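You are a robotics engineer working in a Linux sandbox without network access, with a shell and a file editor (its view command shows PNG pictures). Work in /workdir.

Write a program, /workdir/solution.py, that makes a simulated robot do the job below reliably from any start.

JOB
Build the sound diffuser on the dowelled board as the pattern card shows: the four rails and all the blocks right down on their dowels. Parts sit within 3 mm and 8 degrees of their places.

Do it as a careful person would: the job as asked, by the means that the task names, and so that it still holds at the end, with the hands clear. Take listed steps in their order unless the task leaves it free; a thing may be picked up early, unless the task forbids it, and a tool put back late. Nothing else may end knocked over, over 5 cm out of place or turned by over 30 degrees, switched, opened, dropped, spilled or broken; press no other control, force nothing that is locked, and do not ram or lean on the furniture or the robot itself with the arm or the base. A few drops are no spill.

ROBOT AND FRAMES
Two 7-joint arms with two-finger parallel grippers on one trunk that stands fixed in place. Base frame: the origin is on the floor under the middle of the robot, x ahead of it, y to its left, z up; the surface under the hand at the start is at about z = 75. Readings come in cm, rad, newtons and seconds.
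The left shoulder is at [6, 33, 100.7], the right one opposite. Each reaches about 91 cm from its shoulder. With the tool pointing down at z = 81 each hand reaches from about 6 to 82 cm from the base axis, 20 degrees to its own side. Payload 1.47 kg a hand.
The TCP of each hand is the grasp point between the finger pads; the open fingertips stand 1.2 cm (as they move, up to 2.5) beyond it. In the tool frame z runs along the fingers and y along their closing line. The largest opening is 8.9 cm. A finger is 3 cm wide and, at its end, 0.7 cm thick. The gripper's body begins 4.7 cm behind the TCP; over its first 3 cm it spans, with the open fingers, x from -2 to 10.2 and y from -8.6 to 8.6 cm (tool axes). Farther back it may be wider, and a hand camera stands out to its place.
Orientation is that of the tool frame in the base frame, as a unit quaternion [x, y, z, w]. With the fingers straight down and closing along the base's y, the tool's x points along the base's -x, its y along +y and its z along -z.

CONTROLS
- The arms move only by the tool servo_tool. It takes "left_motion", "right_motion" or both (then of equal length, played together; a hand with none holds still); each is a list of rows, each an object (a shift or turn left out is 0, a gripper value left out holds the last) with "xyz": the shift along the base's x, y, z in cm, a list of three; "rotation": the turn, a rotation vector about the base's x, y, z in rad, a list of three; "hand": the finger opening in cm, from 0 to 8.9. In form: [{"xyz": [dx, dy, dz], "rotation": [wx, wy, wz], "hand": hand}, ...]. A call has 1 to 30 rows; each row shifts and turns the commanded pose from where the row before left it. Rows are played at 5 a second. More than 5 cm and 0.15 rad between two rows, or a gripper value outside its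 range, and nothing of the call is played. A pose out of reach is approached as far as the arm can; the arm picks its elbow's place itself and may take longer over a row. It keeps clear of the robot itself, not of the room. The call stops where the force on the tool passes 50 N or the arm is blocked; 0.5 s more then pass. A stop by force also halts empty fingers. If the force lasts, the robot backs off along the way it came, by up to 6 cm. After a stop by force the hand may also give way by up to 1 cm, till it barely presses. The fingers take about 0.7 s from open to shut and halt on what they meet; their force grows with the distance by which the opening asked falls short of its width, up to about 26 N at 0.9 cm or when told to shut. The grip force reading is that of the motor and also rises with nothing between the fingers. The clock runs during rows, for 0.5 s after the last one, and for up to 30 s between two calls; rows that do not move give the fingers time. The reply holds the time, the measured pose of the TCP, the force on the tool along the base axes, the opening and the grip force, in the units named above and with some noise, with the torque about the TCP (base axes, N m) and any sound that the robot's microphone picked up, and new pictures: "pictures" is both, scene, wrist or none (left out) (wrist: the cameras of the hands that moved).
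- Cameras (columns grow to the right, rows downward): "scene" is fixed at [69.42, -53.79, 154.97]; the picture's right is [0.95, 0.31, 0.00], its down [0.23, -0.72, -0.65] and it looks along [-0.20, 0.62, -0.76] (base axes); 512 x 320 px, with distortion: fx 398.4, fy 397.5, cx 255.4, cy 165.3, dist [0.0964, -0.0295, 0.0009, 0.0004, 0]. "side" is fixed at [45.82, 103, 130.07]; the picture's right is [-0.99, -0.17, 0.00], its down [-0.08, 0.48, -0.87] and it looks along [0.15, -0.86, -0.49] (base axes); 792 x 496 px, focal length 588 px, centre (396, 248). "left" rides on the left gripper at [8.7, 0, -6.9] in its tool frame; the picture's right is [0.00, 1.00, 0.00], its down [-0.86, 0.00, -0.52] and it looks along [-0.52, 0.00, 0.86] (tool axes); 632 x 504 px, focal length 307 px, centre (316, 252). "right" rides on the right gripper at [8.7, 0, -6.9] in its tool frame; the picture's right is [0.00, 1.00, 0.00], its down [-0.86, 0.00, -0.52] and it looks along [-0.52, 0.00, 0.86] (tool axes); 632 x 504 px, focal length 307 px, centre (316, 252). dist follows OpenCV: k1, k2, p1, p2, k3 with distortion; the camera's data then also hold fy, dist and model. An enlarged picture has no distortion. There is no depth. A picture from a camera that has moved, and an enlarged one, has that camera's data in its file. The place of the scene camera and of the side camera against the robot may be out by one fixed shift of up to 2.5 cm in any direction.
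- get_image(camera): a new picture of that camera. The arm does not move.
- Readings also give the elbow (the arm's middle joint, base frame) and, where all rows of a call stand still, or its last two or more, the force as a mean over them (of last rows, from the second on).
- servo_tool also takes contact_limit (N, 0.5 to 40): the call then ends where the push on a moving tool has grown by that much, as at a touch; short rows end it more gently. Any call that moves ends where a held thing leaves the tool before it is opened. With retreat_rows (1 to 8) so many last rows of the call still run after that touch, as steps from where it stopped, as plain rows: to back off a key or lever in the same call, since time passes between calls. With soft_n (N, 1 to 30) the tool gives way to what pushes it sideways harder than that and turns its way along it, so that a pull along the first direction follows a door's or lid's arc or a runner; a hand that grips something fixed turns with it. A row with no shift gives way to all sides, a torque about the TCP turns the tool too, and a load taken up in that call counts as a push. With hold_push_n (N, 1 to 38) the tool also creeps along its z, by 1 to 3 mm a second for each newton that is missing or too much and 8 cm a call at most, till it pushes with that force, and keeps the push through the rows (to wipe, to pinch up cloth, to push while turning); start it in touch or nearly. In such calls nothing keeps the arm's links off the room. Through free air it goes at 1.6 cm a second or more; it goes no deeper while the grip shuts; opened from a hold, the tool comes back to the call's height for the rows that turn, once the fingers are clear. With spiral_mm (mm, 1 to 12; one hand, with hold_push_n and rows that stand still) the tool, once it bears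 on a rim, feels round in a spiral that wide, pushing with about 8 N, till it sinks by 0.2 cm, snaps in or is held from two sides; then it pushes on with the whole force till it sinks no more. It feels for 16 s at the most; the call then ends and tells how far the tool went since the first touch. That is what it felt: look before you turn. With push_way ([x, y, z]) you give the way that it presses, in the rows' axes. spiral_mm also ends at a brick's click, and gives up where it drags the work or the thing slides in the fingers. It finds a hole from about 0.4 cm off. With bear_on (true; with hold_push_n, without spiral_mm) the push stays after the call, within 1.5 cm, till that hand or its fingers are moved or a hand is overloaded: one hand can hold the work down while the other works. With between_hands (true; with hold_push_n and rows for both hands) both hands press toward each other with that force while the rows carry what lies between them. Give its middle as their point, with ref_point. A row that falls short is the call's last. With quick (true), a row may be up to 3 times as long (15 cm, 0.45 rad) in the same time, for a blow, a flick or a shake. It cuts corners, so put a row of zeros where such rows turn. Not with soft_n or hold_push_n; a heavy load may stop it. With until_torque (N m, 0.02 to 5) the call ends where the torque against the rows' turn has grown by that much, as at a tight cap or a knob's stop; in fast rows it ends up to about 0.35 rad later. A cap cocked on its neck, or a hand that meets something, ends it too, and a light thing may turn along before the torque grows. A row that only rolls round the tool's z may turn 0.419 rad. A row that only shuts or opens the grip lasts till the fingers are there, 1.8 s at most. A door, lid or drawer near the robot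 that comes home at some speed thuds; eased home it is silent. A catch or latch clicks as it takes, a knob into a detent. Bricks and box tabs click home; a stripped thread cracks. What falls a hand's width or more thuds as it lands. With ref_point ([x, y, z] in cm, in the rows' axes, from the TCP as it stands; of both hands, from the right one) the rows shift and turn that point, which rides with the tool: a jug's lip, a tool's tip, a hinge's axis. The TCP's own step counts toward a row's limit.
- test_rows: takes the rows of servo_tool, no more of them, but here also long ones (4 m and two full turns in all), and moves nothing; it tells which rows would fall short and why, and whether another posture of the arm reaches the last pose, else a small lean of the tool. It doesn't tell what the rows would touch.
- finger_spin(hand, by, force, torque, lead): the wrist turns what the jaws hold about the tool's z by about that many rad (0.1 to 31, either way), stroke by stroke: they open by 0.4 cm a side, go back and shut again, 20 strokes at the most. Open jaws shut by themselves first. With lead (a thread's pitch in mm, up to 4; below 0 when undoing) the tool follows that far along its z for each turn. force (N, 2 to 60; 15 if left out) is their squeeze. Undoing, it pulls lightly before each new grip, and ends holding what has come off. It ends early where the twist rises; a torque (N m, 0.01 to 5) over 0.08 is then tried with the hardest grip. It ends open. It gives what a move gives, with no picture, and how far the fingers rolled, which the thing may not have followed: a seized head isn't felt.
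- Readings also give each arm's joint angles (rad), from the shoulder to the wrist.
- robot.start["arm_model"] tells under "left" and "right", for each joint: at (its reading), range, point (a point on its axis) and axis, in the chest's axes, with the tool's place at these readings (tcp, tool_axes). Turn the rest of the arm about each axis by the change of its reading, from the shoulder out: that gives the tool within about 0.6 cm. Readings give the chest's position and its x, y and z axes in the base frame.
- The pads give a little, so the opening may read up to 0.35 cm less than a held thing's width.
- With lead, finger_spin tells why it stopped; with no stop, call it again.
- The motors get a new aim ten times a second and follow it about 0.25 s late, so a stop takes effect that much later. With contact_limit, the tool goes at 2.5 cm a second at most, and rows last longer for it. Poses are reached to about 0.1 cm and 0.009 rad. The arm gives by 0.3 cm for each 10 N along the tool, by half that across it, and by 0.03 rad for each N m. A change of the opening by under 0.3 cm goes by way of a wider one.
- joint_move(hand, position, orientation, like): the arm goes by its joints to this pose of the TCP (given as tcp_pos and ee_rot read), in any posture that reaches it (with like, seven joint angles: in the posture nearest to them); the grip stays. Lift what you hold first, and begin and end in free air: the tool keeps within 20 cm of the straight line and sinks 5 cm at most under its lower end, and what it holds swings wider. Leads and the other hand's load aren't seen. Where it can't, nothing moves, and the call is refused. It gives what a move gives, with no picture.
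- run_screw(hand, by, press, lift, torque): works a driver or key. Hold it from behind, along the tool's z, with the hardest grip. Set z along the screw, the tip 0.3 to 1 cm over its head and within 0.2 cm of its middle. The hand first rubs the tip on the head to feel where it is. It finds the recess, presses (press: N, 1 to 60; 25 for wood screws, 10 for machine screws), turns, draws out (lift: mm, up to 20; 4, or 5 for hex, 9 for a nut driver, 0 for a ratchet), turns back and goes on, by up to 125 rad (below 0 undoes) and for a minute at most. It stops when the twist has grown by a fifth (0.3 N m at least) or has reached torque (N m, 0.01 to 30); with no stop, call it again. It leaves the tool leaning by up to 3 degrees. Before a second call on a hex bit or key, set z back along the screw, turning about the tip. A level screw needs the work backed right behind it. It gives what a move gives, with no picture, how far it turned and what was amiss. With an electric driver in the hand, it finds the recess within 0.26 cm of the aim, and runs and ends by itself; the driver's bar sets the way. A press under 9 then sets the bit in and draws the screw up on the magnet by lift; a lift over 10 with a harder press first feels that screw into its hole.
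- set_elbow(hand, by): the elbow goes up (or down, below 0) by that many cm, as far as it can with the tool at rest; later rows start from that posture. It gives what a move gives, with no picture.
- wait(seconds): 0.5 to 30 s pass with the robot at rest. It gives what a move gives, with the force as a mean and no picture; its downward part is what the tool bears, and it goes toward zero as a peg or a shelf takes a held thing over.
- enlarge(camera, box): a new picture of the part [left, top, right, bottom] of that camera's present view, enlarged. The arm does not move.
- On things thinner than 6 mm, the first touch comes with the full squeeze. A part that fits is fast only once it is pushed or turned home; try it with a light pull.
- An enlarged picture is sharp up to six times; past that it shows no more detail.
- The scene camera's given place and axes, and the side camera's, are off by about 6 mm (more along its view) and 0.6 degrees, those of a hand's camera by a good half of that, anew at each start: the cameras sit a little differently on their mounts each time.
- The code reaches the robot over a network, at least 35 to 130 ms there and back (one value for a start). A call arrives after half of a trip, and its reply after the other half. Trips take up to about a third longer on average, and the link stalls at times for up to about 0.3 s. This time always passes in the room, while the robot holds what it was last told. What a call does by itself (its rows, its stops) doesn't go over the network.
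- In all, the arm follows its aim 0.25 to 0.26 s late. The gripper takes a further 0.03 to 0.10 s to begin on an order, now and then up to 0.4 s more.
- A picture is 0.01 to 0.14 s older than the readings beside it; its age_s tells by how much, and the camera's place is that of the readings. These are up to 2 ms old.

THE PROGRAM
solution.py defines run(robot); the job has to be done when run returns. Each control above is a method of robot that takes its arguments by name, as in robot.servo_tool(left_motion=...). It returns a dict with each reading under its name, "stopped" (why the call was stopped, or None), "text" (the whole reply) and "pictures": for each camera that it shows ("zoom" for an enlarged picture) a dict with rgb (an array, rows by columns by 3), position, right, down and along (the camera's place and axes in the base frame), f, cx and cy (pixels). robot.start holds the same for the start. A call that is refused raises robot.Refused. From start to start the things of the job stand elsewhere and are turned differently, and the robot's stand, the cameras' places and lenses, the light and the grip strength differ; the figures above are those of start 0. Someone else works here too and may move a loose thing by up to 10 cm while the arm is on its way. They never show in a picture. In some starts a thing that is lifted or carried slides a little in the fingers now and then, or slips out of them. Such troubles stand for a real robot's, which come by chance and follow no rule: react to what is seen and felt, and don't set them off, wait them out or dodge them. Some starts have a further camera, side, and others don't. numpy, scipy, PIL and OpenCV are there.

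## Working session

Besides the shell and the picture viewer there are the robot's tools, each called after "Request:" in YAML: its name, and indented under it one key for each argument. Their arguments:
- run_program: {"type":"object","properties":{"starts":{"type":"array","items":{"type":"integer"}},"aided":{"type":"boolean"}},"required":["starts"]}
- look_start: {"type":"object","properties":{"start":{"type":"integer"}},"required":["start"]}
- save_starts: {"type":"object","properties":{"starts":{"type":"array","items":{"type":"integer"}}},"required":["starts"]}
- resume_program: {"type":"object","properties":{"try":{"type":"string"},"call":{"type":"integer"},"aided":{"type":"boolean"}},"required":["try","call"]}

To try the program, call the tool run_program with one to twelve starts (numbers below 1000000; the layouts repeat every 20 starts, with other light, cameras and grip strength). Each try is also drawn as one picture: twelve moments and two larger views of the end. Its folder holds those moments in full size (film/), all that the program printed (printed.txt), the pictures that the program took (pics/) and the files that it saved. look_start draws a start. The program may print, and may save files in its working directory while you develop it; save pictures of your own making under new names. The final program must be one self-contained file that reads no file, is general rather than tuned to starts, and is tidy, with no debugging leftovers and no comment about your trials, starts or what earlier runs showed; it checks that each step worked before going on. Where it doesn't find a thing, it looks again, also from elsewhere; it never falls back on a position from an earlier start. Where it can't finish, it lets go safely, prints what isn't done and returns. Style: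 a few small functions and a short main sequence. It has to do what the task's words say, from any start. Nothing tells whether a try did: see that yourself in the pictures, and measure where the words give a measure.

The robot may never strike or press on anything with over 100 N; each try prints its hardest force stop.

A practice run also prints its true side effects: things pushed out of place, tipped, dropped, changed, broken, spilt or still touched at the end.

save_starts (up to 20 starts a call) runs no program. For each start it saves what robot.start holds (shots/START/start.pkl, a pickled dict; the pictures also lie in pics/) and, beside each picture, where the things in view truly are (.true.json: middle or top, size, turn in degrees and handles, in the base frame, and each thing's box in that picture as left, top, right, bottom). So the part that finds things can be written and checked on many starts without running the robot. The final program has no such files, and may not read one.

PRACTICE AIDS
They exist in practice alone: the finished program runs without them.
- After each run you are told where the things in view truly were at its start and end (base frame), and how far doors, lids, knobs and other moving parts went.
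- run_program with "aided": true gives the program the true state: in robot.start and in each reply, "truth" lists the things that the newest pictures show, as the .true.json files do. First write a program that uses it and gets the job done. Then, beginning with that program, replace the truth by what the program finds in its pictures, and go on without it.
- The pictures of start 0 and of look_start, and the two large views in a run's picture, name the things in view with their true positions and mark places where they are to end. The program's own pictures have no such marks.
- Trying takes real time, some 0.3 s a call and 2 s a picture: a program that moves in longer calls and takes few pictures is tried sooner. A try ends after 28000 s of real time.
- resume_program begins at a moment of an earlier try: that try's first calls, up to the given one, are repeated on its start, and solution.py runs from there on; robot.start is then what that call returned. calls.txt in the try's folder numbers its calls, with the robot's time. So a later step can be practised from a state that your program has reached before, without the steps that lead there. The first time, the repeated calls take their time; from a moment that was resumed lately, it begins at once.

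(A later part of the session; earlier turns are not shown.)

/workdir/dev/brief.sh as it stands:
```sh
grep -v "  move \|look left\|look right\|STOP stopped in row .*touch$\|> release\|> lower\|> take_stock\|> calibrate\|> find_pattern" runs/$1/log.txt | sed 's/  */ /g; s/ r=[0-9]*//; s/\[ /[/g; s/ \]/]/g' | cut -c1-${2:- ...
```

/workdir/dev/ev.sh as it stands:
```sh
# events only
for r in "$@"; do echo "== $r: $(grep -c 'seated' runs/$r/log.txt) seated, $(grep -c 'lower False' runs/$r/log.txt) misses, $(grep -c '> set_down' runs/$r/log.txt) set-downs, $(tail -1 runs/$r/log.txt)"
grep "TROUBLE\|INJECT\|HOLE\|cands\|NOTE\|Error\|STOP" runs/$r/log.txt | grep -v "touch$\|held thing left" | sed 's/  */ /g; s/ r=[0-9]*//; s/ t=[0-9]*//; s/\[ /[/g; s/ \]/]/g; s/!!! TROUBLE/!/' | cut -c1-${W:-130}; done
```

Request:
run_program:
  starts: [0,1]

```text
start 0: the program ran to its end; ended at 2547 s after 1024 calls; force stops 0; side effects: none; picture: runs/017_start0/film.png
truly, at the start (base frame, cm): dowelled board middle [55.8, 18.0, 76.7], turned -96.0 degrees; edge rail middle [55.0, 36.6, 76.3], turned -3.0 degrees; edge rail middle [56.8, 32.8, 76.3], turned 0.0 degrees; edge rail middle [55.7, 4.0, 76.3], turned -1.0 degrees; edge rail middle [60.1, -2.0, 76.3], turned -7.0 degrees; short diffuser block middle [50.7, 56.8, 77.5], turned -81.0 degrees; short diffuser block middle [41.0, 41.9, 77.5], turned -90.0 degrees; short diffuser block middle [40.3, -0.3, 77.5], turned -112.0 degrees; short diffuser block middle [45.9, -17.2, 77.5], turned -83.0 degrees; middle diffuser block middle [58.9, 56.3, 78.8], turned -64.0 degrees; middle diffuser block middle [52.0, 44.2, 78.8], turned -93.0 degrees; middle diffuser block middle [49.8, -8.0, 78.8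], turned -81.0 degrees; middle diffuser block middle [53.7, -19.8, 78.8], turned -124.0 degrees; long diffuser block middle [64.7, 42.2, 80.0], turned -85.0 degrees; long diffuser block middle [58.1, 44.5, 80.0], turned -81.0 degrees; long diffuser block middle [57.9, -9.1, 80.0], turned -89.0 degrees
truly, at the end (base frame, cm): dowelled board middle [55.8, 18.0, 76.7], turned -96.0 degrees; edge rail middle [55.6, 8.5, 78.1], turned 174.0 degrees; edge rail middle [65.3, 17.8, 78.1], turned -96.0 degrees; edge rail middle [56.0, 27.5, 78.1], turned 174.0 degrees; edge rail middle [46.3, 18.2, 78.1], turned 84.0 degrees; short diffuser block middle [49.6, 20.8, 79.3], turned -96.0 degrees; short diffuser block middle [48.7, 12.2, 79.3], turned -5.0 degrees; short diffuser block middle [57.7, 15.7, 79.3], turned 85.0 degrees; short diffuser block middle [54.3, 24.7, 79.3], turned -6.0 degrees; middle diffuser block middle [53.4, 16.1, 80.5], turned -6.0 degrees; middle diffuser block middle [58.1, 19.9, 80.5], turned -96.0 degrees; middle diffuser block middle [61.5, 10.9, 80.5], turned 174.0 degrees; middle diffuser block middle [50.0, 25.1, 80.5], turned -96.0 degrees; long diffuser block middle [53.0, 11.8, 81.8], turned -6.0 degrees; long diffuser block middle [49.1, 16.5, 81.8], turned -6.0 degrees; long diffuser block middle [58.6, 24.2, 81.8], turned -6.0 degrees
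a rail part slipped out of the fingers
a rail part slipped out of the fingers
a teal part slipped out of the fingers
a rail part slipped out of the fingers
the fingers missed the part
a rail part was not found
no hand gets at a rail part
the hand met something on its way
a cream part slipped out of the fingers
a orange part slipped out of the fingers
a teal part slipped out of the fingers
a brown part slipped out of the fingers
a brown part slipped out of the fingers
a brown part slipped out of the fingers
The diffuser is built.

start 1: the program ran to its end; ended at 718 s after 289 calls; force stops 0; side effects: none; picture: runs/017_start1/film.png
truly, at the start (base frame, cm): dowelled board middle [49.9, 22.8, 76.7], turned -100.0 degrees; edge rail middle [48.4, 42.8, 76.3], turned -11.0 degrees; edge rail middle [48.1, 37.6, 76.3], turned 2.0 degrees; edge rail middle [47.9, 8.0, 76.3], turned -2.0 degrees; edge rail middle [51.1, 3.1, 76.3], turned 6.0 degrees; short diffuser block middle [38.7, 60.1, 77.5], turned -104.0 degrees; short diffuser block middle [34.6, 46.2, 77.5], turned -86.0 degrees; short diffuser block middle [37.2, -0.3, 77.5], turned -74.0 degrees; short diffuser block middle [36.3, -7.9, 77.5], turned -73.0 degrees; middle diffuser block middle [46.3, 62.4, 78.8], turned 53.0 degrees; middle diffuser block middle [45.0, 51.7, 78.8], turned -66.0 degrees; middle diffuser block middle [45.8, -2.9, 78.8], turned -69.0 degrees; middle diffuser block middle [48.6, -13.5, 78.8], turned 144.0 degrees; long diffuser block middle [53.9, 59.2, 80.0], turned -93.0 degrees; long diffuser block middle [53.4, 51.0, 80.0], turned -125.0 degrees; long diffuser block middle [56.7, -3.8, 80.0], turned -117.0 degrees
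truly, at the end (base frame, cm): dowelled board middle [49.9, 22.8, 76.7], turned -100.0 degrees; edge rail middle [50.6, 46.5, 76.3], turned -7.0 degrees; edge rail middle [51.2, 34.4, 75.8], turned -10.0 degrees; edge rail middle [59.4, 22.0, 78.1], turned 80.0 degrees; edge rail middle [40.5, 23.6, 78.1], turned -100.0 degrees; short diffuser block middle [38.7, 60.1, 77.5], turned -104.0 degrees; short diffuser block middle [34.6, 46.2, 77.5], turned -86.0 degrees; short diffuser block middle [37.2, -0.3, 77.5], turned -74.0 degrees; short diffuser block middle [36.3, -7.9, 77.5], turned -73.0 degrees; middle diffuser block middle [46.3, 62.4, 78.8], turned 53.0 degrees; middle diffuser block middle [45.0, 51.7, 78.8], turned -66.0 degrees; middle diffuser block middle [45.8, -2.9, 78.8], turned -69.0 degrees; middle diffuser block middle [48.6, -13.5, 78.8], turned 144.0 degrees; long diffuser block middle [53.9, 59.2, 80.0], turned -93.0 degrees; long diffuser block middle [53.4, 51.0, 80.0], turned -125.0 degrees; long diffuser block middle [56.7, -3.8, 80.0], turned -117.0 degrees
a rail part slipped out of the fingers
a rail part slipped out of the fingers
the fingers missed the part
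no hand gets at a rail part
no hand gets at a rail part
no hand gets at a rail part
no hand gets at a rail part
no hand gets at a rail part
no hand gets at a rail part
no hand gets at a rail part
no hand gets at a rail part
no hand gets at a rail part
no hand gets at a rail part
no hand gets at a rail part
no hand gets at a rail part
no hand gets at a rail part
Not done, still to be seated: rail, rail, cream, teal, cream, orange, teal, orange, brown, cream, brown, cream, orange, teal, orange, brown, teal, brown
```

```bash
cd /workdir; W=170 bash dev/ev.sh 017_start0; bash dev/brief.sh 017_start1 170 | sed -n 1,90p
```

```text
== 017_start0: 20 seated, 1 misses, 14 set-downs, [1024 t=2547 r=4348] end
[30] NOTE every row is in reach 
[49] NOTE every row is in reach 
[55] INJECT rail 8 12
[57] ! a rail part slipped out of the fingers [49.18 22.13 88.37]
[68] cands rail ['0.99[54.9 36.6 76.3][0. 0. 1.]', '0.95[38.5 30.3 75.8][0. 1. 0.]', '0.94[38.5 30.3 75.8][0. 1. 0.]']
[69] NOTE every row is in reach 
[75] NOTE every row is in reach 
[86] NOTE every row is in reach 
[92] NOTE every row is in reach 
[101] NOTE every row is in reach 
[120] NOTE every row is in reach 
[126] NOTE every row is in reach 
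[136] NOTE every row is in reach 
[142] NOTE every row is in reach 
[151] NOTE every row is in reach 
[156] INJECT rail 7 8
[158] ! a rail part slipped out of the fingers [60.09 -2.11 88.27]
[170] cands rail ['0.95[55.1 36.4 76.3][0. 0. 1.]', '0.91[61.1 -2. 76.3][0. 0. 1.]', '0.87[61.1 -2. 76.3][0. 0. 1.]']
[172] NOTE every row is in reach 
[191] NOTE every row is in reach 
[197] NOTE every row is in reach 
[199] ! a teal part slipped out of the fingers [58.39 32.22 92.01]
[209] cands teal ['0.95[49.8 4.3 80.][0. 0. 1.]', '0.90[58.4 40.5 80.][0. 0. 1.]', '0.90[58.4 40.5 80.][0. 0. 1.]']
[210] NOTE every row is in reach 
[216] NOTE every row is in reach 
[225] NOTE every row is in reach 
[231] INJECT rail 10 16
[233] ! a rail part slipped out of the fingers [55.5 17.86 90.78]
[243] cands rail ['0.66[46.5 18.2 79.3][-0.21 -0.02 0.98]', '0.59[84.6 26. 76.3][0. 0. 1.]', '0.50[70.1 25. 76.3][0. 0. 1.]']
[253] cands rail ['0.55[70.1 25.4 76.3][0. 0. 1.]', '0.54[84.7 26.3 76.3][0. 0. 1.]', '0.37[55.6 8.7 76.3][0. 0. 1.]']
[263] cands rail ['0.56[70.2 26.2 76.3][0. 0. 1.]', '0.47[46.7 20. 80.3][-0.08 0.18 -0.98]', '0.47[78.8 33.2 76.3][0. 0. 1.]']
[274] cands rail ['0.55[56.5 15.1 82.1][-0.59 -0.55 0.59]', '0.53[57.9 12.1 86.1][-0.66 -0.44 0.61]', '0.49[56.7 15.4 79.2][0.01 0.92 0.39]']
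[285] cands rail ['0.57[55.4 16.8 76.3][0. 0. 1.]', '0.57[55.9 9. 76.3][0. 0. 1.]', '0.50[70.4 26.2 76.3][0. 0. 1.]']
[296] cands rail ['0.73[55.3 28.9 76.3][0. 0. 1.]', '0.61[68.2 18.3 80.4][-0.28 -0.96 0.08]', '0.59[68.1 16.7 80.8][-0.27 -0.96 0.11]']
[298] NOTE every row is in reach 
[304] ! the fingers missed the part [68.27 17.59 80.36]
[315] cands rail ['0.71[46.7 18.2 78.9][0.15 0.03 0.99]', '0.57[55.2 27.9 76.3][0. 0. 1.]', '0.53[70.2 25.4 76.3][0. 0. 1.]']
[325] cands rail ['0.55[70.2 25.5 76.3][0. 0. 1.]', '0.53[84.3 25.9 76.3][0. 0. 1.]', '0.49[56.1 27.1 80.6][0.22 0.15 0.96]']
[335] cands rail ['0.53[70.2 26.5 76.3][0. 0. 1.]', '0.50[56.2 29.5 78.9][-0.18 0.87 0.47]', '0.48[63.8 27.9 78.4][-0.14 0.48 -0.87]']
[346] cands rail ['0.56[55.5 8.1 76.3][0. 0. 1.]', '0.54[56.2 13.4 84.5][0.79 -0.13 0.6]', '0.52[54.6 11.9 86.7][0.58 -0.57 0.58]']
[357] cands rail ['0.55[55.9 9.1 76.3][0. 0. 1.]', '0.52[70.3 26.3 76.3][0. 0. 1.]', '0.50[78.6 16.5 76.3][0. 0. 1.]']
[368] cands rail ['0.65[55.4 28.7 76.3][0. 0. 1.]', '0.55[78.9 18.3 76.3][0. 0. 1.]', '0.53[67.5 18.2 78.3][-0.1 -0.99 0.11]']
[379] cands rail ['0.81[55.9 25.2 76.3][0. 0. 1.]', '0.73[58. 25.4 76.3][0. 0. 1.]', '0.47[57.3 29.7 76.3][0. 0. 1.]']
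[390] cands rail ['0.41[55.5 7.5 76.3][0. 0. 1.]', '0.36[57.3 5.8 76.3][0. 0. 1.]', '0.33[83.1 -22.8 76.3][0. 0. 1.]']
[390] ! a rail part was not found
[401] cands rail ['0.62[56. 26.9 80.2][0.21 0.03 0.98]', '0.56[84.6 26.7 76.3][0. 0. 1.]', '0.53[70.1 24.9 76.3][0. 0. 1.]']
[411] cands rail ['0.49[78.7 33.5 76.3][0. 0. 1.]', '0.48[56.4 18.1 76.3][0. 0. 1.]', '0.48[58.1 28.5 78.4][-0. 0.54 -0.84]']
[422] cands rail ['0.59[55.4 8.1 76.3][0. 0. 1.]', '0.59[56.7 29.2 76.3][0. 0. 1.]', '0.50[55.4 12.5 85.7][-0.73 -0.33 0.6]']
[433] cands rail ['0.53[55.9 9.1 76.3][0. 0. 1.]', '0.52[77.2 21. 83.3][-0.75 0.4 0.52]', '0.52[70.4 26.2 76.3][0. 0. 1.]']
[444] cands rail ['0.64[55.2 28.7 76.3][0. 0. 1.]', '0.60[68.1 17.4 80.8][0.28 0.95 0.14]', '0.55[68.1 16.8 80.9][0.3 0.95 0.1]']
[444] ! no hand gets at a rail part [55.22 28.71 76.3]
[455] cands rail ['0.79[55.4 17.9 80.6][0. -0.02 1.]', '0.71[55.6 18.2 81.1][0.06 0.12 0.99]', '0.60[84.7 24.8 76.3][0. 0. 1.]']
[456] NOTE every row is in reach 
[462] NOTE every row is in reach 
[471] NOTE every row is in reach 
[475] ! the hand met something on its way [57.38 -1.56 79.32]
[487] cands rail ['0.88[61.6 -5.2 76.3][0. 0. 1.]', '0.80[61.6 -5.2 76.3][0. 0. 1.]', '0.74[56.6 28.5 76.3][0. 0. 1.]']
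[489] NOTE every row is in reach 
[508] NOTE every row is in reach 
[527] NOTE every row is in reach 
[533] ! a cream part slipped out of the fingers [50.76 56.78 86.89]
[544] cands cream ['0.97[50.9 56.5 77.5][0. 0. 1.]', '0.97[50.9 56.5 77.5][0. 0. 1.]', '0.97[50.9 56.5 77.5][0. 0. 1.]']
[545] NOTE every row is in reach 
[562] NOTE every row is in reach 
[581] NOTE every row is in reach 
[600] NOTE every row is in reach 
[620] NOTE every row is in reach 
[639] NOTE every row is in reach 
[646] ! a orange part slipped out of the fingers [56.23 26.93 90.04]
[656] cands orange ['0.96[54.4 34.9 78.8][0. 0. 1.]', '0.94[54.4 34.9 78.8][0. 0. 1.]', '0.94[54.4 34.9 78.8][0. 0. 1.]']
[657] NOTE every row is in reach 
[675] NOTE every row is in reach 
[681] NOTE every row is in reach 
[691] NOTE every row is in reach 
[710] NOTE every row is in reach 
[729] NOTE every row is in reach 
[746] NOTE every row is in reach 
[766] NOTE every row is in reach 
[768] HOLE teal@[64.24 -16.12 80.] [-177.9 0. -180.]
[770] NOTE every row is in reach 
[776] NOTE every row is in reach 
[785] NOTE every row is in reach 
[787] HOLE teal@[52.71 -4.76 77.06] [-44.1 0. 90.]
[790] NOTE every row is in reach 
[796] NOTE every row is in reach 
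[799] ! a teal part slipped out of the fingers [49.92 -0.03 90.8]
[812] cands teal ['0.93[49.9 -0.2 80.][0. 0. 1.]', '0.93[49.9 -0.2 80.][0. 0. 1.]', '0.93[49.9 -0.2 80.][0. 0. 1.]']
[814] NOTE every row is in reach 
[832] NOTE every row is in reach 
[838] NOTE every row is in reach 
[848] NOTE every row is in reach 
[855] ! a brown part slipped out of the fingers [54.23 -2.26 95.04]
[866] cands brown ['0.92[53.1 -5. 81.2][0. 0. 1.]', '0.81[53.1 -5. 81.2][0. 0. 1.]', '0.74[74.9 3.4 81.2][0. 0. 1.]']
[868] NOTE every row is in reach 
[892] NOTE every row is in reach 
[898] NOTE every row is in reach 
[907] NOTE every row is in reach 
[913] ! a brown part slipped out of the fingers [60.51 35.88 90.66]
[923] cands brown ['0.94[71.8 41.8 81.2][0. 0. 1.]', '0.93[70.7 55.2 81.2][0. 0. 1.]', '0.87[60.2 36.3 81.2][0. 0. 1.]']
[924] NOTE every row is in reach 
[930] ! a brown part slipped out of the fingers [60.35 36.29 91.48]
[940] cands brown ['0.94[71.8 41.8 81.2][0. 0. 1.]', '0.90[70.7 55.2 81.2][0. 0. 1.]', '0.90[60.4 36.3 81.2][0. 0. 1.]']
[941] NOTE every row is in reach 
[960] NOTE every row is in reach 
[966] NOTE every row is in reach 
[975] NOTE every row is in reach 
[992] NOTE every row is in reach 
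[998] NOTE every row is in reach 
[1007] NOTE every row is in reach 
[0 t=0] > find_board 
[9 t=19] < calibrate [-0.13 -0.1 -0.05] [0.1 0.1 -0.2] board [50. 22.83 75.9] [-9.7 0. 0.]
[11 t=23] < find_pattern rrrrctcotobcbcotobtb
[28 t=53] < calibrate [-0.16 -0.16 -0.] [-0.1 -0.1 -0.3] board [50. 22.83 75.9] [-9.7 0. 0.]
[28 t=53] < take_stock [0, 0, 0, 0, 0]
[28 t=53] > pick rail@[51.2 3.15 76.3] [5.5 0. 0.] left [0. 0. 1.8] [0. 0. 0.] 
[30 t=87] NOTE every row is in reach 
[32 t=91] fit rail 1.00 [51.1 3.11 76.3] [5.5 0. 0.] moved [-0.1 -0.04 0.] [0. 0. 0.]
[35 t=100] > seat slot rail [-9.5 -0.8] [0. 0. 0.] [0. 0. 0.] 
[39 t=110] fit board 0.98 [49.94 22.9 75.9] [-9.6 0. 0.] moved [-0.06 0.07 0.] [0. 0. 0.]
[39 t=110] load 0.83 in hand [-0.16 -0.07 -1.94] slid [-0.15 -0.07 -0.03] [0. -0.1 -0.2]
[41 t=114] fit board 0.98 [49.94 22.96 75.9] [-9.6 0. 0.] moved [-0.01 0.05 0.] [-0. 0. 0.]
[41 t=114] load 0.88 in hand [-0.17 -0.08 -1.94] slid [-0.01 -0.01 0.] [0. -0. 0.]
[46 t=122] < lower True high -0.06 entry 1.7 off [-0.01 0.05] turn [-0.2 0.2 -0.2] aside [0. 0.]
[49 t=125] seated rail 0.90 dz -0.00
[49 t=125] > pick rail@[47.83 7.95 76.3] [-2. 0. 0.] left [0. 0. 1.8] [0. 0. 0.] 
[50 t=125] NOTE every row is in reach 
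[53 t=133] fit rail 1.00 [47.81 8.01 76.3] [-2.1 0. 0.] moved [-0.02 0.06 0.] [-0.1 0. 0.]
[56 t=142] > seat slot rail [9.5 0.8] [0. 0. 0.] [0. 0. 0.] 
[59 t=148] fit board 0.87 [49.98 22.78 75.9] [-9.6 0. 0.] moved [0.07 -0.16 0.] [0. 0. 0.]
[59 t=148] load 0.83 in hand [0.08 0.03 -1.84] slid [-0.02 0.03 -0.01] [0. -0.2 0.]
[61 t=152] fit board 0.93 [49.96 22.7 75.9] [-9.6 0. 0.] moved [-0.01 -0.09 0.] [0. 0. 0.]
[61 t=152] load 0.90 in hand [0.08 0.02 -1.9] slid [-0. -0. -0.06] [0. -0. -0.1]
[66 t=160] < lower True high -0.06 entry 1.7 off [-0.04 -0.02] turn [0.2 -0.1 -0.1] aside [0. 0.]
[69 t=163] seated rail 0.86 dz -0.01
[69 t=163] > pick rail@[48.52 42.85 76.3] [-11.4 0. 0.] left [0. 0. 1.8] [180. 0. 0.] 
[70 t=163] NOTE every row is in reach 
[72 t=166] fit rail 1.00 [48.52 42.89 76.3] [-11.3 0. 0.] moved [-0.02 0.04 0.] [0.1 0. 0.]
[75 t=175] > seat slot rail [-0.8 9.5] [0. 0. 0.] [180. 0. 0.] 
[75 t=175] INJECT rail 5 8
[77 t=180] !!! TROUBLE a rail part slipped out of the fingers [48.43 42.8 84.93]
[77 t=180] > recover ([48.43 42.8 84.93]) 
[77 t=180] > look_around [48.43 42.8 84.93] 
[88 t=194] cands rail ['0.97[50.6 46.6 76.3][0. 0. 1.]', '0.97[50.6 46.6 76.3][0. 0. 1.]', '0.97[50.6 46.6 76.3][0. 0. 1.]']
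[88 t=194] < take_stock [0, 0, 0, 0, 0]
[88 t=194] > pick rail@[48.18 37.6 76.3] [1.9 0. 0.] left [0. 0. 1.8] [180. 0. 0.] 
[89 t=194] NOTE every row is in reach 
[91 t=213] fit rail 1.00 [48.24 37.65 76.3] [1.9 0. 0.] moved [0.06 0.05 0.] [-0. 0. 0.]
[94 t=222] > seat slot rail [-0.8 9.5] [0. 0. 0.] [180. 0. 0.] 
[95 t=223] INJECT rail 3 4
[97 t=228] !!! TROUBLE a rail part slipped out of the fingers [50.83 32.29 82.7]
[97 t=228] > recover ([50.83 32.29 82.7]) 
[97 t=228] > look_around [50.83 32.29 82.7] 
[108 t=242] cands rail ['0.98[50.6 46.6 76.3][0. 0. 1.]', '0.61[50.6 45.9 78.2][0.21 0.04 0.98]', '0.56[79.6 30. 76.3][0. 0. 1.]']
[108 t=242] < take_stock [1, 0, 0, 0, 0]
[108 t=242] > look_around [51.16 22.84 78.05] 
[118 t=280] cands rail ['0.99[50.7 46.5 76.3][0. 0. 1.]', '0.55[79.6 31.3 76.3][0. 0. 1.]', '0.52[65.2 30.5 76.3][0. 0. 1.]']
[118 t=280] < take_stock [1, 0, 0, 0, 0]
[118 t=280] > look_around [48.31 48.27 78.7] 
[128 t=320] cands rail ['0.98[50.6 46.5 76.3][0. 0. 1.]', '0.58[47.5 46.9 76.3][0. 0. 1.]', '0.55[52.3 46.3 76.3][0. 0. 1.]']
[128 t=320] < take_stock [1, 0, 0, 0, 0]
[128 t=320] > look_around [48.13 -2.77 75.2] 
[139 t=364] cands rail ['0.79[50.7 46.4 76.3][0. 0. 1.]', '0.58[49.2 13. 76.3][0. 0. 1.]', '0.40[41.6 22.8 76.3][0. 0. 1.]']
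[139 t=364] < take_stock [1, 0, 0, 0, 0]
[139 t=364] > look_around [71.11 46.81 76.36] 
[150 t=406] cands rail ['0.96[50.6 46.6 76.3][0. 0. 1.]', '0.66[50.5 32.5 79.5][-0.03 0.88 -0.48]', '0.59[50.3 31.9 78.1][-0.23 0.86 -0.45]']
[150 t=406] < take_stock rail[50.5 32.5 79.5][-0.03 0.88 -0.48][0, 0, 0, 0, 0]
[150 t=406] > move_aside rail@[50.5 32.49 79.5] [-10.2 1.6 118.7] 
[150 t=406] > pick rail@[50.5 32.49 79.5] [-10.2 1.6 118.7] left [0.6 1.84 0.] [150. 0. 90.] 
[151 t=406] NOTE every row is in reach 
[153 t=438] fit rail 0.54 [50.72 32.46 79.5] [-9. 1.6 118.7] moved [0.21 0. -0.01] [-0.6 1. -0.]
[157 t=448] !!! TROUBLE the fingers missed the part [50.72 32.46 79.5]
[157 t=448] > recover ([50.72 32.46 79.5]) 
[157 t=448] > look_around [50.72 32.46 79.5] 
[168 t=464] cands rail ['1.00[50.6 46.5 76.3][0. 0. 1.]', '0.83[51.2 34.5 75.8][0. 1. 0.]', '0.81[51.2 34.5 75.8][0. 1. 0.]']
[168 t=464] < take_stock rail[51.2 34.5 75.8][0. 1. 0.][0, 0, 0, 0, 0]
[168 t=464] > move_aside rail@[51.21 34.51 75.8] [-10.2 0. 90.] 
[168 t=464] !!! TROUBLE no hand gets at a rail part [51.21 34.51 75.8]
[168 t=464] > recover ([51.21 34.51 75.8]) 
[168 t=464] > look_around [51.21 34.51 75.8] 
[178 t=506] < take_stock rail[51.2 34.5 75.8][0. 1. 0.][0, 0, 0, 0, 0]
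[178 t=506] > move_aside rail@[51.2 34.47 75.8] [-10.6 0. 90.] 
[178 t=506] !!! TROUBLE no hand gets at a rail part [51.2 34.47 75.8]
[178 t=506] > recover ([51.2 34.47 75.8]) 
[178 t=506] > look_around [51.2 34.47 75.8] 
[188 t=523] < take_stock rail[51.2 34.5 75.8][0. 1. 0.][0, 0, 0, 0, 0]
[188 t=523] > move_aside rail@[51.21 34.47 75.8] [-10.6 0. 90.] 
[188 t=523] !!! TROUBLE no hand gets at a rail part [51.21 34.47 75.8]
[188 t=523] > recover ([51.21 34.47 75.8]) 
[188 t=523] > look_around [51.21 34.47 75.8] 
[198 t=541] < take_stock rail[51.2 34.5 75.8][0. 1. 0.][0, 0, 0, 0, 0]
[198 t=541] > move_aside rail@[51.2 34.5 75.8] [-10.2 0. 90.] 
[198 t=541] !!! TROUBLE no hand gets at a rail part [51.2 34.5 75.8]
[198 t=541] > recover ([51.2 34.5 75.8]) 
[198 t=541] > look_around [51.2 34.5 75.8] 
[208 t=560] < take_stock rail[51.2 34.5 75.8][0. 1. 0.][0, 0, 0, 0, 0]
[208 t=560] > move_aside rail@[51.2 34.48 75.8] [-10.5 0. 90.] 
[208 t=560] !!! TROUBLE no hand gets at a rail part [51.2 34.48 75.8]
[208 t=560] > recover ([51.2 34.48 75.8]) 
[208 t=560] > look_around [51.2 34.48 75.8] 
```

View /workdir/runs/017_start0/film.png

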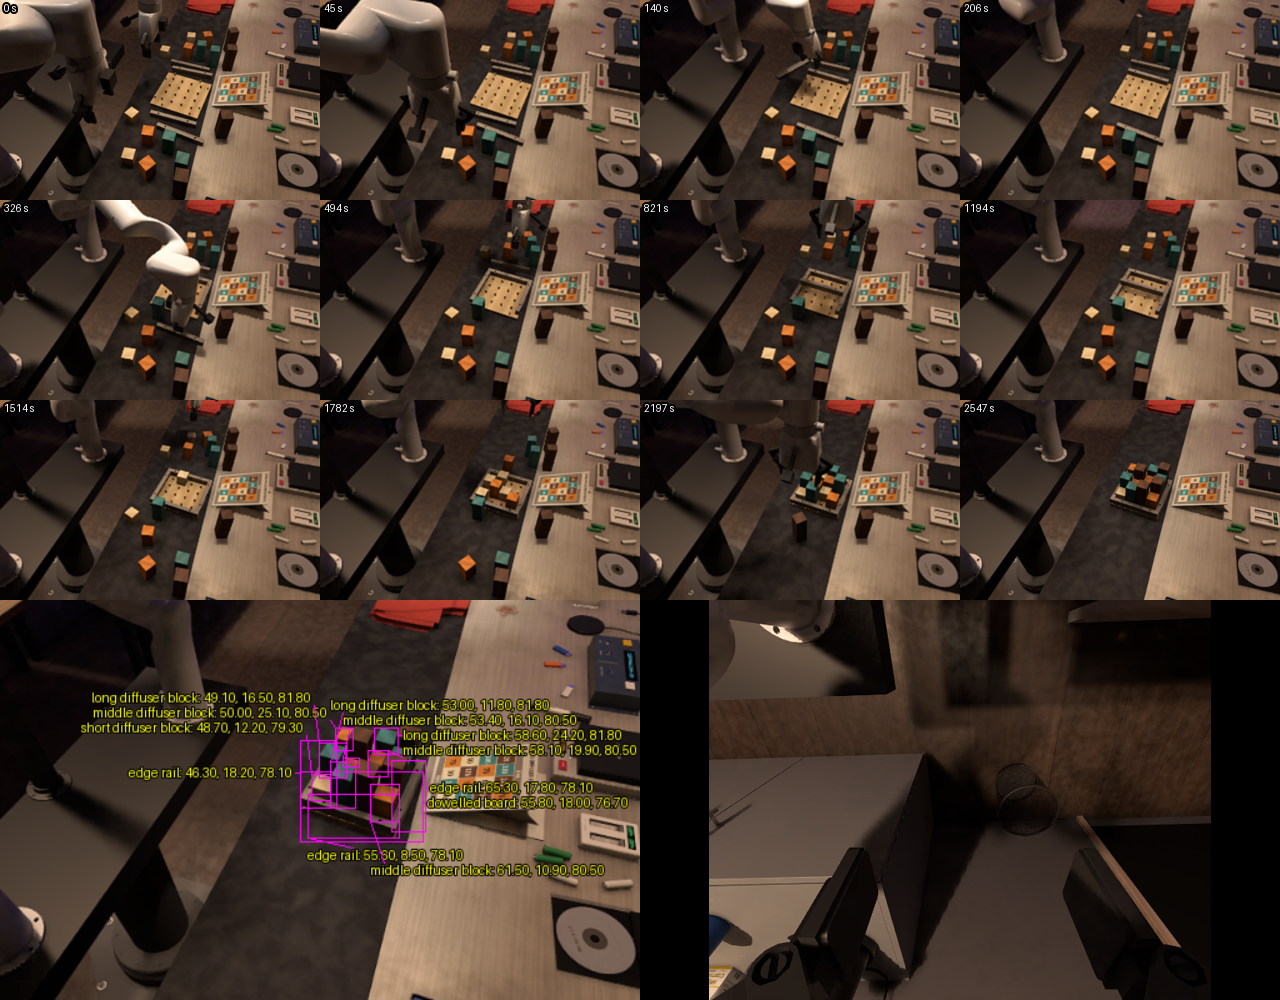

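```bash
cd /workdir && grep -v "NOTE\|look left\|look right" runs/017_start0/log.txt | sed 's/  */ /g; s/\[ /[/g; s/ \]/]/g' | awk -F'[][ ]' '($2>=186 && $2<=233) || ($2>=455 && $2<=488)' | cut -c1-190
```

```text
[186 t=411 r=932] move l [46.25 18.22 81.9] [-96. -0.1 -0.1] err [-0.05 -0.09 0.04] [-0.43 -0.03 -0.33] F [0.2 1.1 -0.2] o 1.61 q [14. 38. 93.] 104 st 36 4
[187 t=415 r=944] < lower True high -0.08 entry 2.6 off [0.01 -0.] turn [-0.3 0.3 -0.2] aside [-0.01 -0.12]
[189 t=418 r=951] move l [46.28 18.21 92.02] [-96.2 -0.3 -0.3] err [-0.18 0.01 -0.04] [-0.16 0.01 0.] F [-0.3 0.3 -0.5] o 2.4 q [-7. 55. 109.] 104 st 39 
[190 t=418 r=952] seated rail 0.92 dz -0.08
[190 t=418 r=953] > move_aside teal@[58.16 44.57 80.] [10.5 0. 0.] 
[190 t=418 r=953] > pick teal@[58.16 44.57 80.] [10.5 0. 0.] left [0. 0. 4.2] [180. 0. 0.] 
[192 t=422 r=960] move l [58.16 44.57 93.2] [-169.5 0. 0.] err [0. 0.04 0.12] [0.01 -0.11 -0.18] F [0.5 -0.3 -0.4] o 8.88 q [21. 64. -17.] -2 st 49 
[193 t=422 r=961] fit teal 0.84 [58.2 44.52 80.] [8.5 0. 0.] moved [0.03 -0.05 0.] [-2. 0. 0.]
[194 t=425 r=968] move l [58.2 44.52 88.7] [-171.5 0. 0.] err [-0.07 0.01 -0.04] [-0.01 0.11 -0.08] F [0.1 -0.2 1.] o 5.29 q [24. 58. -21.] -4 st 48 6
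[195 t=428 r=972] move l [58.2 44.52 84.2] [-171.5 0. 0.] err [0.03 -0.05 0.05] [-0.01 0.11 -0.08] F [0.6 -0.4 -0.1] o 5.29 q [29. 53. -24.] -4 st 47 6
[196 t=429 r=976] > set_down left 
[197 t=429 r=977] place teal@[58.7 -1.44 80.] [8.4 0. 0.] hand [58.69 -1.44 84.36] [-171.6 -0.1 -0.]
[198 t=431 r=983] move l [58.21 44.5 96.36] [-171.5 0. 0.] err [0.07 0.14 0.01] [0.12 -0.11 0.03] F [0.6 -0.2 -0.9] o 4.16 q [19. 68. -17.] -4 st 50 
[199 t=433 r=989] STOP stopped in row 8 (left hand): the held thing left the tool; the commanded pose is now the measured one
[199 t=433 r=989] !!! TROUBLE a teal part slipped out of the fingers [58.39 32.22 92.01]
[199 t=433 r=989] move l [58.69 -1.44 96.36] [-171.6 -0.1 -0.] err [-0.32 33.66 0.01] [0.02 -0.23 -0.23] F [0.6 -1.8 0.] o 0.0 q [16. 67. -2.] 42 st 59 
[199 t=433 r=989] > recover ([58.39 32.22 92.01]) 
[199 t=433 r=989] > look_around [58.39 32.22 92.01] 
[200 t=437 r=996] move l [58.39 28.22 108.] [90. 0. 0.] err [0.04 0.25 -0.09] [-0.41 -0.24 0.16] F [-0.1 -0.5 0.1] o 8.89 q [8. 84. -91.] -85 st 55 
[202 t=440 r=1004] move l [43.39 32.22 108.] [180. 25. 0.] err [0.01 0.17 -0.07] [-0.02 -0.54 0.11] F [-0.4 0.6 1.2] o 8.89 q [-18. 55. 15.] 1 st 33 
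[204 t=442 r=1008] move l [52.39 32.22 108.] [180. 20. 0.] err [-0.06 0.1 -0.02] [-0.13 -0.28 0.09] F [-0.2 -0.1 0.1] o 8.89 q [-11. 55. 9.] 1 st 42 
[206 t=443 r=1013] move l [64.39 32.22 108.] [180. 5. 0.] err [0.03 -0.03 -0.07] [0.23 -0.16 -0.1] F [0.6 0. 0.] o 8.89 q [9. 80. -5.] 1 st 58 
[208 t=447 r=1023] move l [58.39 36.22 108.] [-90. 0. 0.] err [0.07 -0.11 -0.04] [0.41 0.08 0.16] F [-0.4 0. 0.] o 8.89 q [7. 84. 82.] 86 st 55 
[209 t=447 r=1025] > take_stock [5] [58.39 32.22 92.01] 
[209 t=447 r=1043] cands teal ['0.95[49.8 4.3 80.][0. 0. 1.]', '0.90[58.4 40.5 80.][0. 0. 1.]', '0.90[58.4 40.5 80.][0. 0. 1.]']
[209 t=447 r=1043] < take_stock [0, 0, 0, 0, 0]
[209 t=447 r=1043] > move_aside teal@[58.42 40.54 80.] [8.6 0. 0.] 
[209 t=447 r=1044] > pick teal@[58.42 40.54 80.] [8.6 0. 0.] left [0. 0. 4.2] [-90. 0. 0.] 
[211 t=468 r=1078] move l [58.42 40.54 93.2] [-81.4 0. 0.] err [-0.02 0. 0.02] [0.31 0.19 0.21] F [0. 0.4 0.] o 8.89 q [12. 62. 82.] 90 st 49 
[212 t=468 r=1080] fit teal 0.98 [58.32 40.63 80.] [8.5 0. 0.] moved [-0.08 0.1 0.] [-0. 0. 0.]
[213 t=471 r=1084] move l [58.32 40.63 88.7] [-81.5 0. 0.] err [-0. 0.02 -0.03] [0.4 0.11 0.22] F [1. -0.4 -0.5] o 5.3 q [15. 55. 80.] 90 st 47 6
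[214 t=474 r=1088] move l [58.32 40.63 84.2] [-81.5 0. 0.] err [0.03 0.02 -0.06] [0.4 0.11 0.06] F [0.4 0.2 -0.5] o 5.3 q [19. 49. 77.] 90 st 46 6
[215 t=475 r=1091] > set_down left 
[216 t=475 r=1091] place teal@[61.8 49.46 80.] [8.6 0. 0.] hand [61.8 49.47 84.16] [-81.4 0.4 -0.]
[217 t=477 r=1097] move l [58.34 40.64 96.17] [-81.5 0. 0.] err [0.04 -0.09 -0.04] [0.4 0.11 0.22] F [0.4 0. -1.] o 4.12 q [10. 66. 83.] 90 st 50 
[218 t=479 r=1102] move l [61.8 49.47 96.17] [-81.4 0.4 -0.] err [-0.11 0.03 -0.02] [0.39 0.16 0.16] F [0. 0.8 -1.5] o 4.12 q [17. 71. 71.] 82 st 54 
[219 t=479 r=1104] load 0.83 in hand [0.14 -0.07 -4.28] slid [0.09 -0.07 -0.12] [0.1 0.6 -0.1]
[220 t=485 r=1119] move l [61.86 49.62 85.48] [-81.3 -0.1 -0.1] err [0.02 -0.05 -0.01] [0.48 -0.08 -0.06] F [-0.2 0.1 -0.9] o 4.12 q [24. 57. 67.] 82 st 52 6
[221 t=487 r=1126] STOP stopped in row 9 (left hand): touch
[221 t=487 r=1126] move l [61.86 49.62 83.48] [-81.3 -0.1 -0.1] err [0.09 0.03 0.68] [0.56 0. -0.06] F [-0.1 0. 0.] o 4.12 q [25. 56. 67.] 82 st 51 4
[223 t=490 r=1132] move l [61.95 49.65 92.01] [-81.3 -0.1 -0.1] err [-0.08 0. -0.01] [0.38 0.15 -0.06] F [-0.2 0.7 0.8] o 5.38 q [20. 66. 70.] 82 st 53 
[224 t=490 r=1134] > pick rail@[54.94 36.71 76.3] [-3.1 0. 0.] left [2. -0. 1.8] [180. 0. 0.] 
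[226 t=494 r=1141] move l [56.93 36.6 92.] [176.9 0. 0.] err [0.01 0. 0.07] [0.33 -0.47 0.28] F [-0.6 0.2 0.6] o 8.85 q [5. 57. -10.] -7 st 46 
[227 t=494 r=1144] fit rail 1.00 [55. 36.64 76.3] [-3. 0. 0.] moved [0.07 -0.07 0.] [0.2 0. 0.]
[228 t=499 r=1153] move l [57. 36.53 82.6] [177. 0. 0.] err [-0.04 -0.04 0.01] [0.34 -0.24 0.24] F [-0.1 0.3 0.4] o 2.43 q [11. 44. -14.] -7 st 44 6
[229 t=501 r=1158] move l [57. 36.53 78.1] [177. 0. 0.] err [0.02 0.09 0.06] [0.34 -0.24 0.24] F [-0.3 -0.8 -0.6] o 2.43 q [14. 38. -17.] -7 st 44 6
[230 t=502 r=1161] > seat slot rail [0.8 -9.5] [0. 0. 0.] [0. 0. 0.] 
[231 t=505 r=1168] move l [57.01 36.58 92.6] [177. 0. 0.] err [0.02 -0.02 -0.07] [0.34 -0.24 0.24] F [0.5 -0.4 0.1] o 1.59 q [5. 58. -10.] -7 st 47 
[231 t=505 r=1168] INJECT rail 10 16
[233 t=511 r=1181] !!! TROUBLE a rail part slipped out of the fingers [55.5 17.86 90.78]
[233 t=511 r=1181] move l [57.63 8.22 92.67] [174.1 0.3 -0.] err [-0.13 9.47 -0.01] [-0. -0.35 0.97] F [-0.1 -0.2 0.7] o 0.0 q [4. 59. 9.] 20 st 52 
[233 t=511 r=1181] > recover ([55.5 17.86 90.78]) 
[233 t=511 r=1181] > look_around [55.5 17.86 90.78] 
[455 t=1327 r=2527] > take_stock [5] [55.22 28.71 76.3] 
[455 t=1327 r=2548] cands rail ['0.79[55.4 17.9 80.6][0. -0.02 1.]', '0.71[55.6 18.2 81.1][0.06 0.12 0.99]', '0.60[84.7 24.8 76.3][0. 0. 1.]']
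[455 t=1327 r=2548] < take_stock rail[55.4 17.9 80.6][0. -0.02 1.][0, 0, 0, 0, 0]
[455 t=1327 r=2548] > move_aside rail@[55.44 17.9 80.64] [-5.4 -0.1 -1.] 
[455 t=1327 r=2548] > pick rail@[55.44 17.9 80.64] [-5.4 -0.1 -1.] left [3.64 0. 1.16] [180. 15. 0.] 
[457 t=1352 r=2578] move l [57.9 17.77 92.37] [174.9 15.1 1.1] err [0.05 0.07 -0.] [0.37 0.53 -0.74] F [-0.3 1. -0.8] o 8.87 q [60. 61. -28.] 11 st 43 
[458 t=1352 r=2579] fit rail 0.93 [55.44 17.92 80.64] [-5.4 -0.1 -1.] moved [-0. 0.02 0.] [-0. 0. -0.]
[459 t=1356 r=2582] move l [57.9 17.79 86.15] [174.9 15.1 1.1] err [0.13 0.05 -0.] [0.46 0.41 -0.57] F [-0.6 0. -0.1] o 2.36 q [67. 54. -31.] 11 st 41 6
[460 t=1358 r=2585] move l [59.06 17.6 81.81] [174.9 15.1 1.1] err [-0. 0.07 -0.01] [0.46 0.41 -0.57] F [1.1 0.9 0.1] o 2.36 q [72. 51. -34.] 11 st 42 6
[461 t=1360 r=2588] > set_down left 
[462 t=1360 r=2588] place rail@[57.3 -1.52 76.3] [-6. 0. 0.] hand [60.91 -1.9 77.46] [174. 14.5 -0.]
[463 t=1362 r=2591] move l [59.06 17.63 92.1] [174.9 15.1 1.1] err [0.03 0.02 0.09] [0.46 0.4 -0.58] F [-0.1 -0.5 -0.8] o 1.61 q [61. 61. -28.] 11 st 44 
[464 t=1365 r=2595] move l [60.91 -1.9 91.96] [174. 14.5 -0.] err [-0.13 0.04 -0.03] [0.45 0.36 -1.02] F [-0.7 0.4 -0.7] o 1.61 q [59. 68. -4.] 26 st 54 
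[465 t=1365 r=2596] load 0.88 in hand [3.76 0.02 -0.19] slid [-0.04 0.02 0.02] [-0.1 0.2 -0.]
[466 t=1371 r=2603] move l [60.88 -1.88 78.62] [174. 14.3 0.2] err [0.06 -0.02 -0.06] [0.57 0.13 -1.] F [0.9 0. -0.1] o 1.61 q [70. 56. -8.] 26 st 52 6
[467 t=1373 r=2605] STOP stopped in row 7 (left hand): touch
[467 t=1373 r=2605] move l [60.88 -1.88 76.62] [174. 14.3 0.2] err [0.09 -0.01 1.2] [0.56 0.13 -0.89] F [-0.4 -0.3 0.9] o 1.61 q [70. 56. -8.] 26 st 52 4
[469 t=1376 r=2607] move l [60.97 -1.89 92.33] [174. 14.3 0.2] err [0.02 0.06 0.07] [0.56 0.13 -0.89] F [-0.7 -0.1 -0.7] o 2.39 q [59. 69. -4.] 26 st 54 
[470 t=1376 r=2609] > pick rail@[57.4 -1.46 76.3] [-7.4 0. 0.] left [0. 0. 1.8] [180. 0. 0.] 
[472 t=1378 r=2610] move l [57.4 -1.46 92.] [172.6 0. 0.] err [-0.01 0. 0.] [0.14 0.34 -1.] F [0.1 -0.3 -0.8] o 8.89 q [54. 85. -2.] 26 st 57 
[473 t=1378 r=2612] fit rail 1.00 [57.4 -1.48 76.3] [-7.3 0. 0.] moved [-0. -0.01 0.] [0. 0. 0.]
[474 t=1382 r=2615] move l [57.4 -1.48 82.6] [172.7 0. 0.] err [-0.13 0.04 -0.06] [0.14 0.34 -1.03] F [-0.2 -0.3 -0.5] o 2.36 q [60. 76. -5.] 27 st 55 6
[475 t=1385 r=2617] STOP stopped in row 2 (left hand): touch
[475 t=1385 r=2617] move l [57.4 -1.48 78.1] [172.7 0. 0.] err [-0.02 -0.08 1.22] [0.02 0.34 -0.91] F [0.3 0.6 1.5] o 2.36 q [62. 72. -6.] 27 st 54 6
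[475 t=1385 r=2617] !!! TROUBLE the hand met something on its way [57.38 -1.56 79.32]
[475 t=1385 r=2617] > recover ([57.38 -1.56 79.32]) 
[475 t=1385 r=2617] > look_around [57.38 -1.56 79.32] 
[476 t=1386 r=2618] move l [57.38 -1.56 92.] [172.7 0. 0.] err [0.07 0. 0.] [0.13 0.22 -0.91] F [-0.1 0.1 0.9] o 2.36 q [54. 84. -2.] 27 st 57 
[477 t=1390 r=2621] move l [28. 50. 108.] [90. 0. 0.] err [-0.05 0.07 0.04] [0.24 -0.24 -0.97] F [-0.2 -0.2 0.2] o 8.84 q [12. 88. -142.] -128 st 38 
[478 t=1396 r=2624] move r [57.38 -5.56 108.] [90. 0. 0.] err [0.06 -0.06 -0.14] [-0.41 0.24 -1.3] F [-0.3 -0.6 -0.6] o 8.83 q [14. 91. 112.] 118 st 60 
[480 t=1399 r=2628] move r [42.38 -1.56 108.] [180. 25. 0.] err [0.02 0.05 0.08] [0.2 -0.29 -0.89] F [0.1 -0.6 0.4] o 8.83 q [-31. 63. 65.] 41 st 43 
[482 t=1401 r=2632] move r [51.38 -1.56 108.] [180. 20. 0.] err [0.05 0.01 0.02] [0.2 -0.17 -1.13] F [0.3 -0.4 0.4] o 8.83 q [-13. 61. 45.] 35 st 50 
[484 t=1402 r=2635] move r [61.63 -2.52 108.] [180. 5. 0.] err [0. -0.02 0.] [0.17 -0.39 -1.37] F [0. -0.1 -0.1] o 8.83 q [19. 89. 21.] 29 st 62 
[486 t=1406 r=2638] move r [56.56 1.87 108.] [-90. 0. 0.] err [0.11 -0.03 0.] [0.32 -0.16 -1.13] F [-0.5 0. 1.1] o 8.83 q [16. 95. -62.] -55 st 63 
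[487 t=1406 r=2640] > take_stock [5] [57.38 -1.56 79.32] 
[487 t=1406 r=2666] cands rail ['0.88[61.6 -5.2 76.3][0. 0. 1.]', '0.80[61.6 -5.2 76.3][0. 0. 1.]', '0.74[56.6 28.5 76.3][0. 0. 1.]']
[487 t=1406 r=2666] < take_stock [0, 0, 0, 0, 0]
[487 t=1406 r=2666] > pick rail@[61.63 -5.21 76.3] [-4.1 0. 0.] left [0. 0. 1.8] [0. 0. 0.] 
[488 t=1435 r=2684] move r [28. -50. 108.] [-90. 0. 0.] err [-0.12 0.11 -0.11] [0.32 -0.16 -1.3] F [-0.8 -0.6 0.5] o 8.83 q [-34. 104. -82.] -128 st 38 
```

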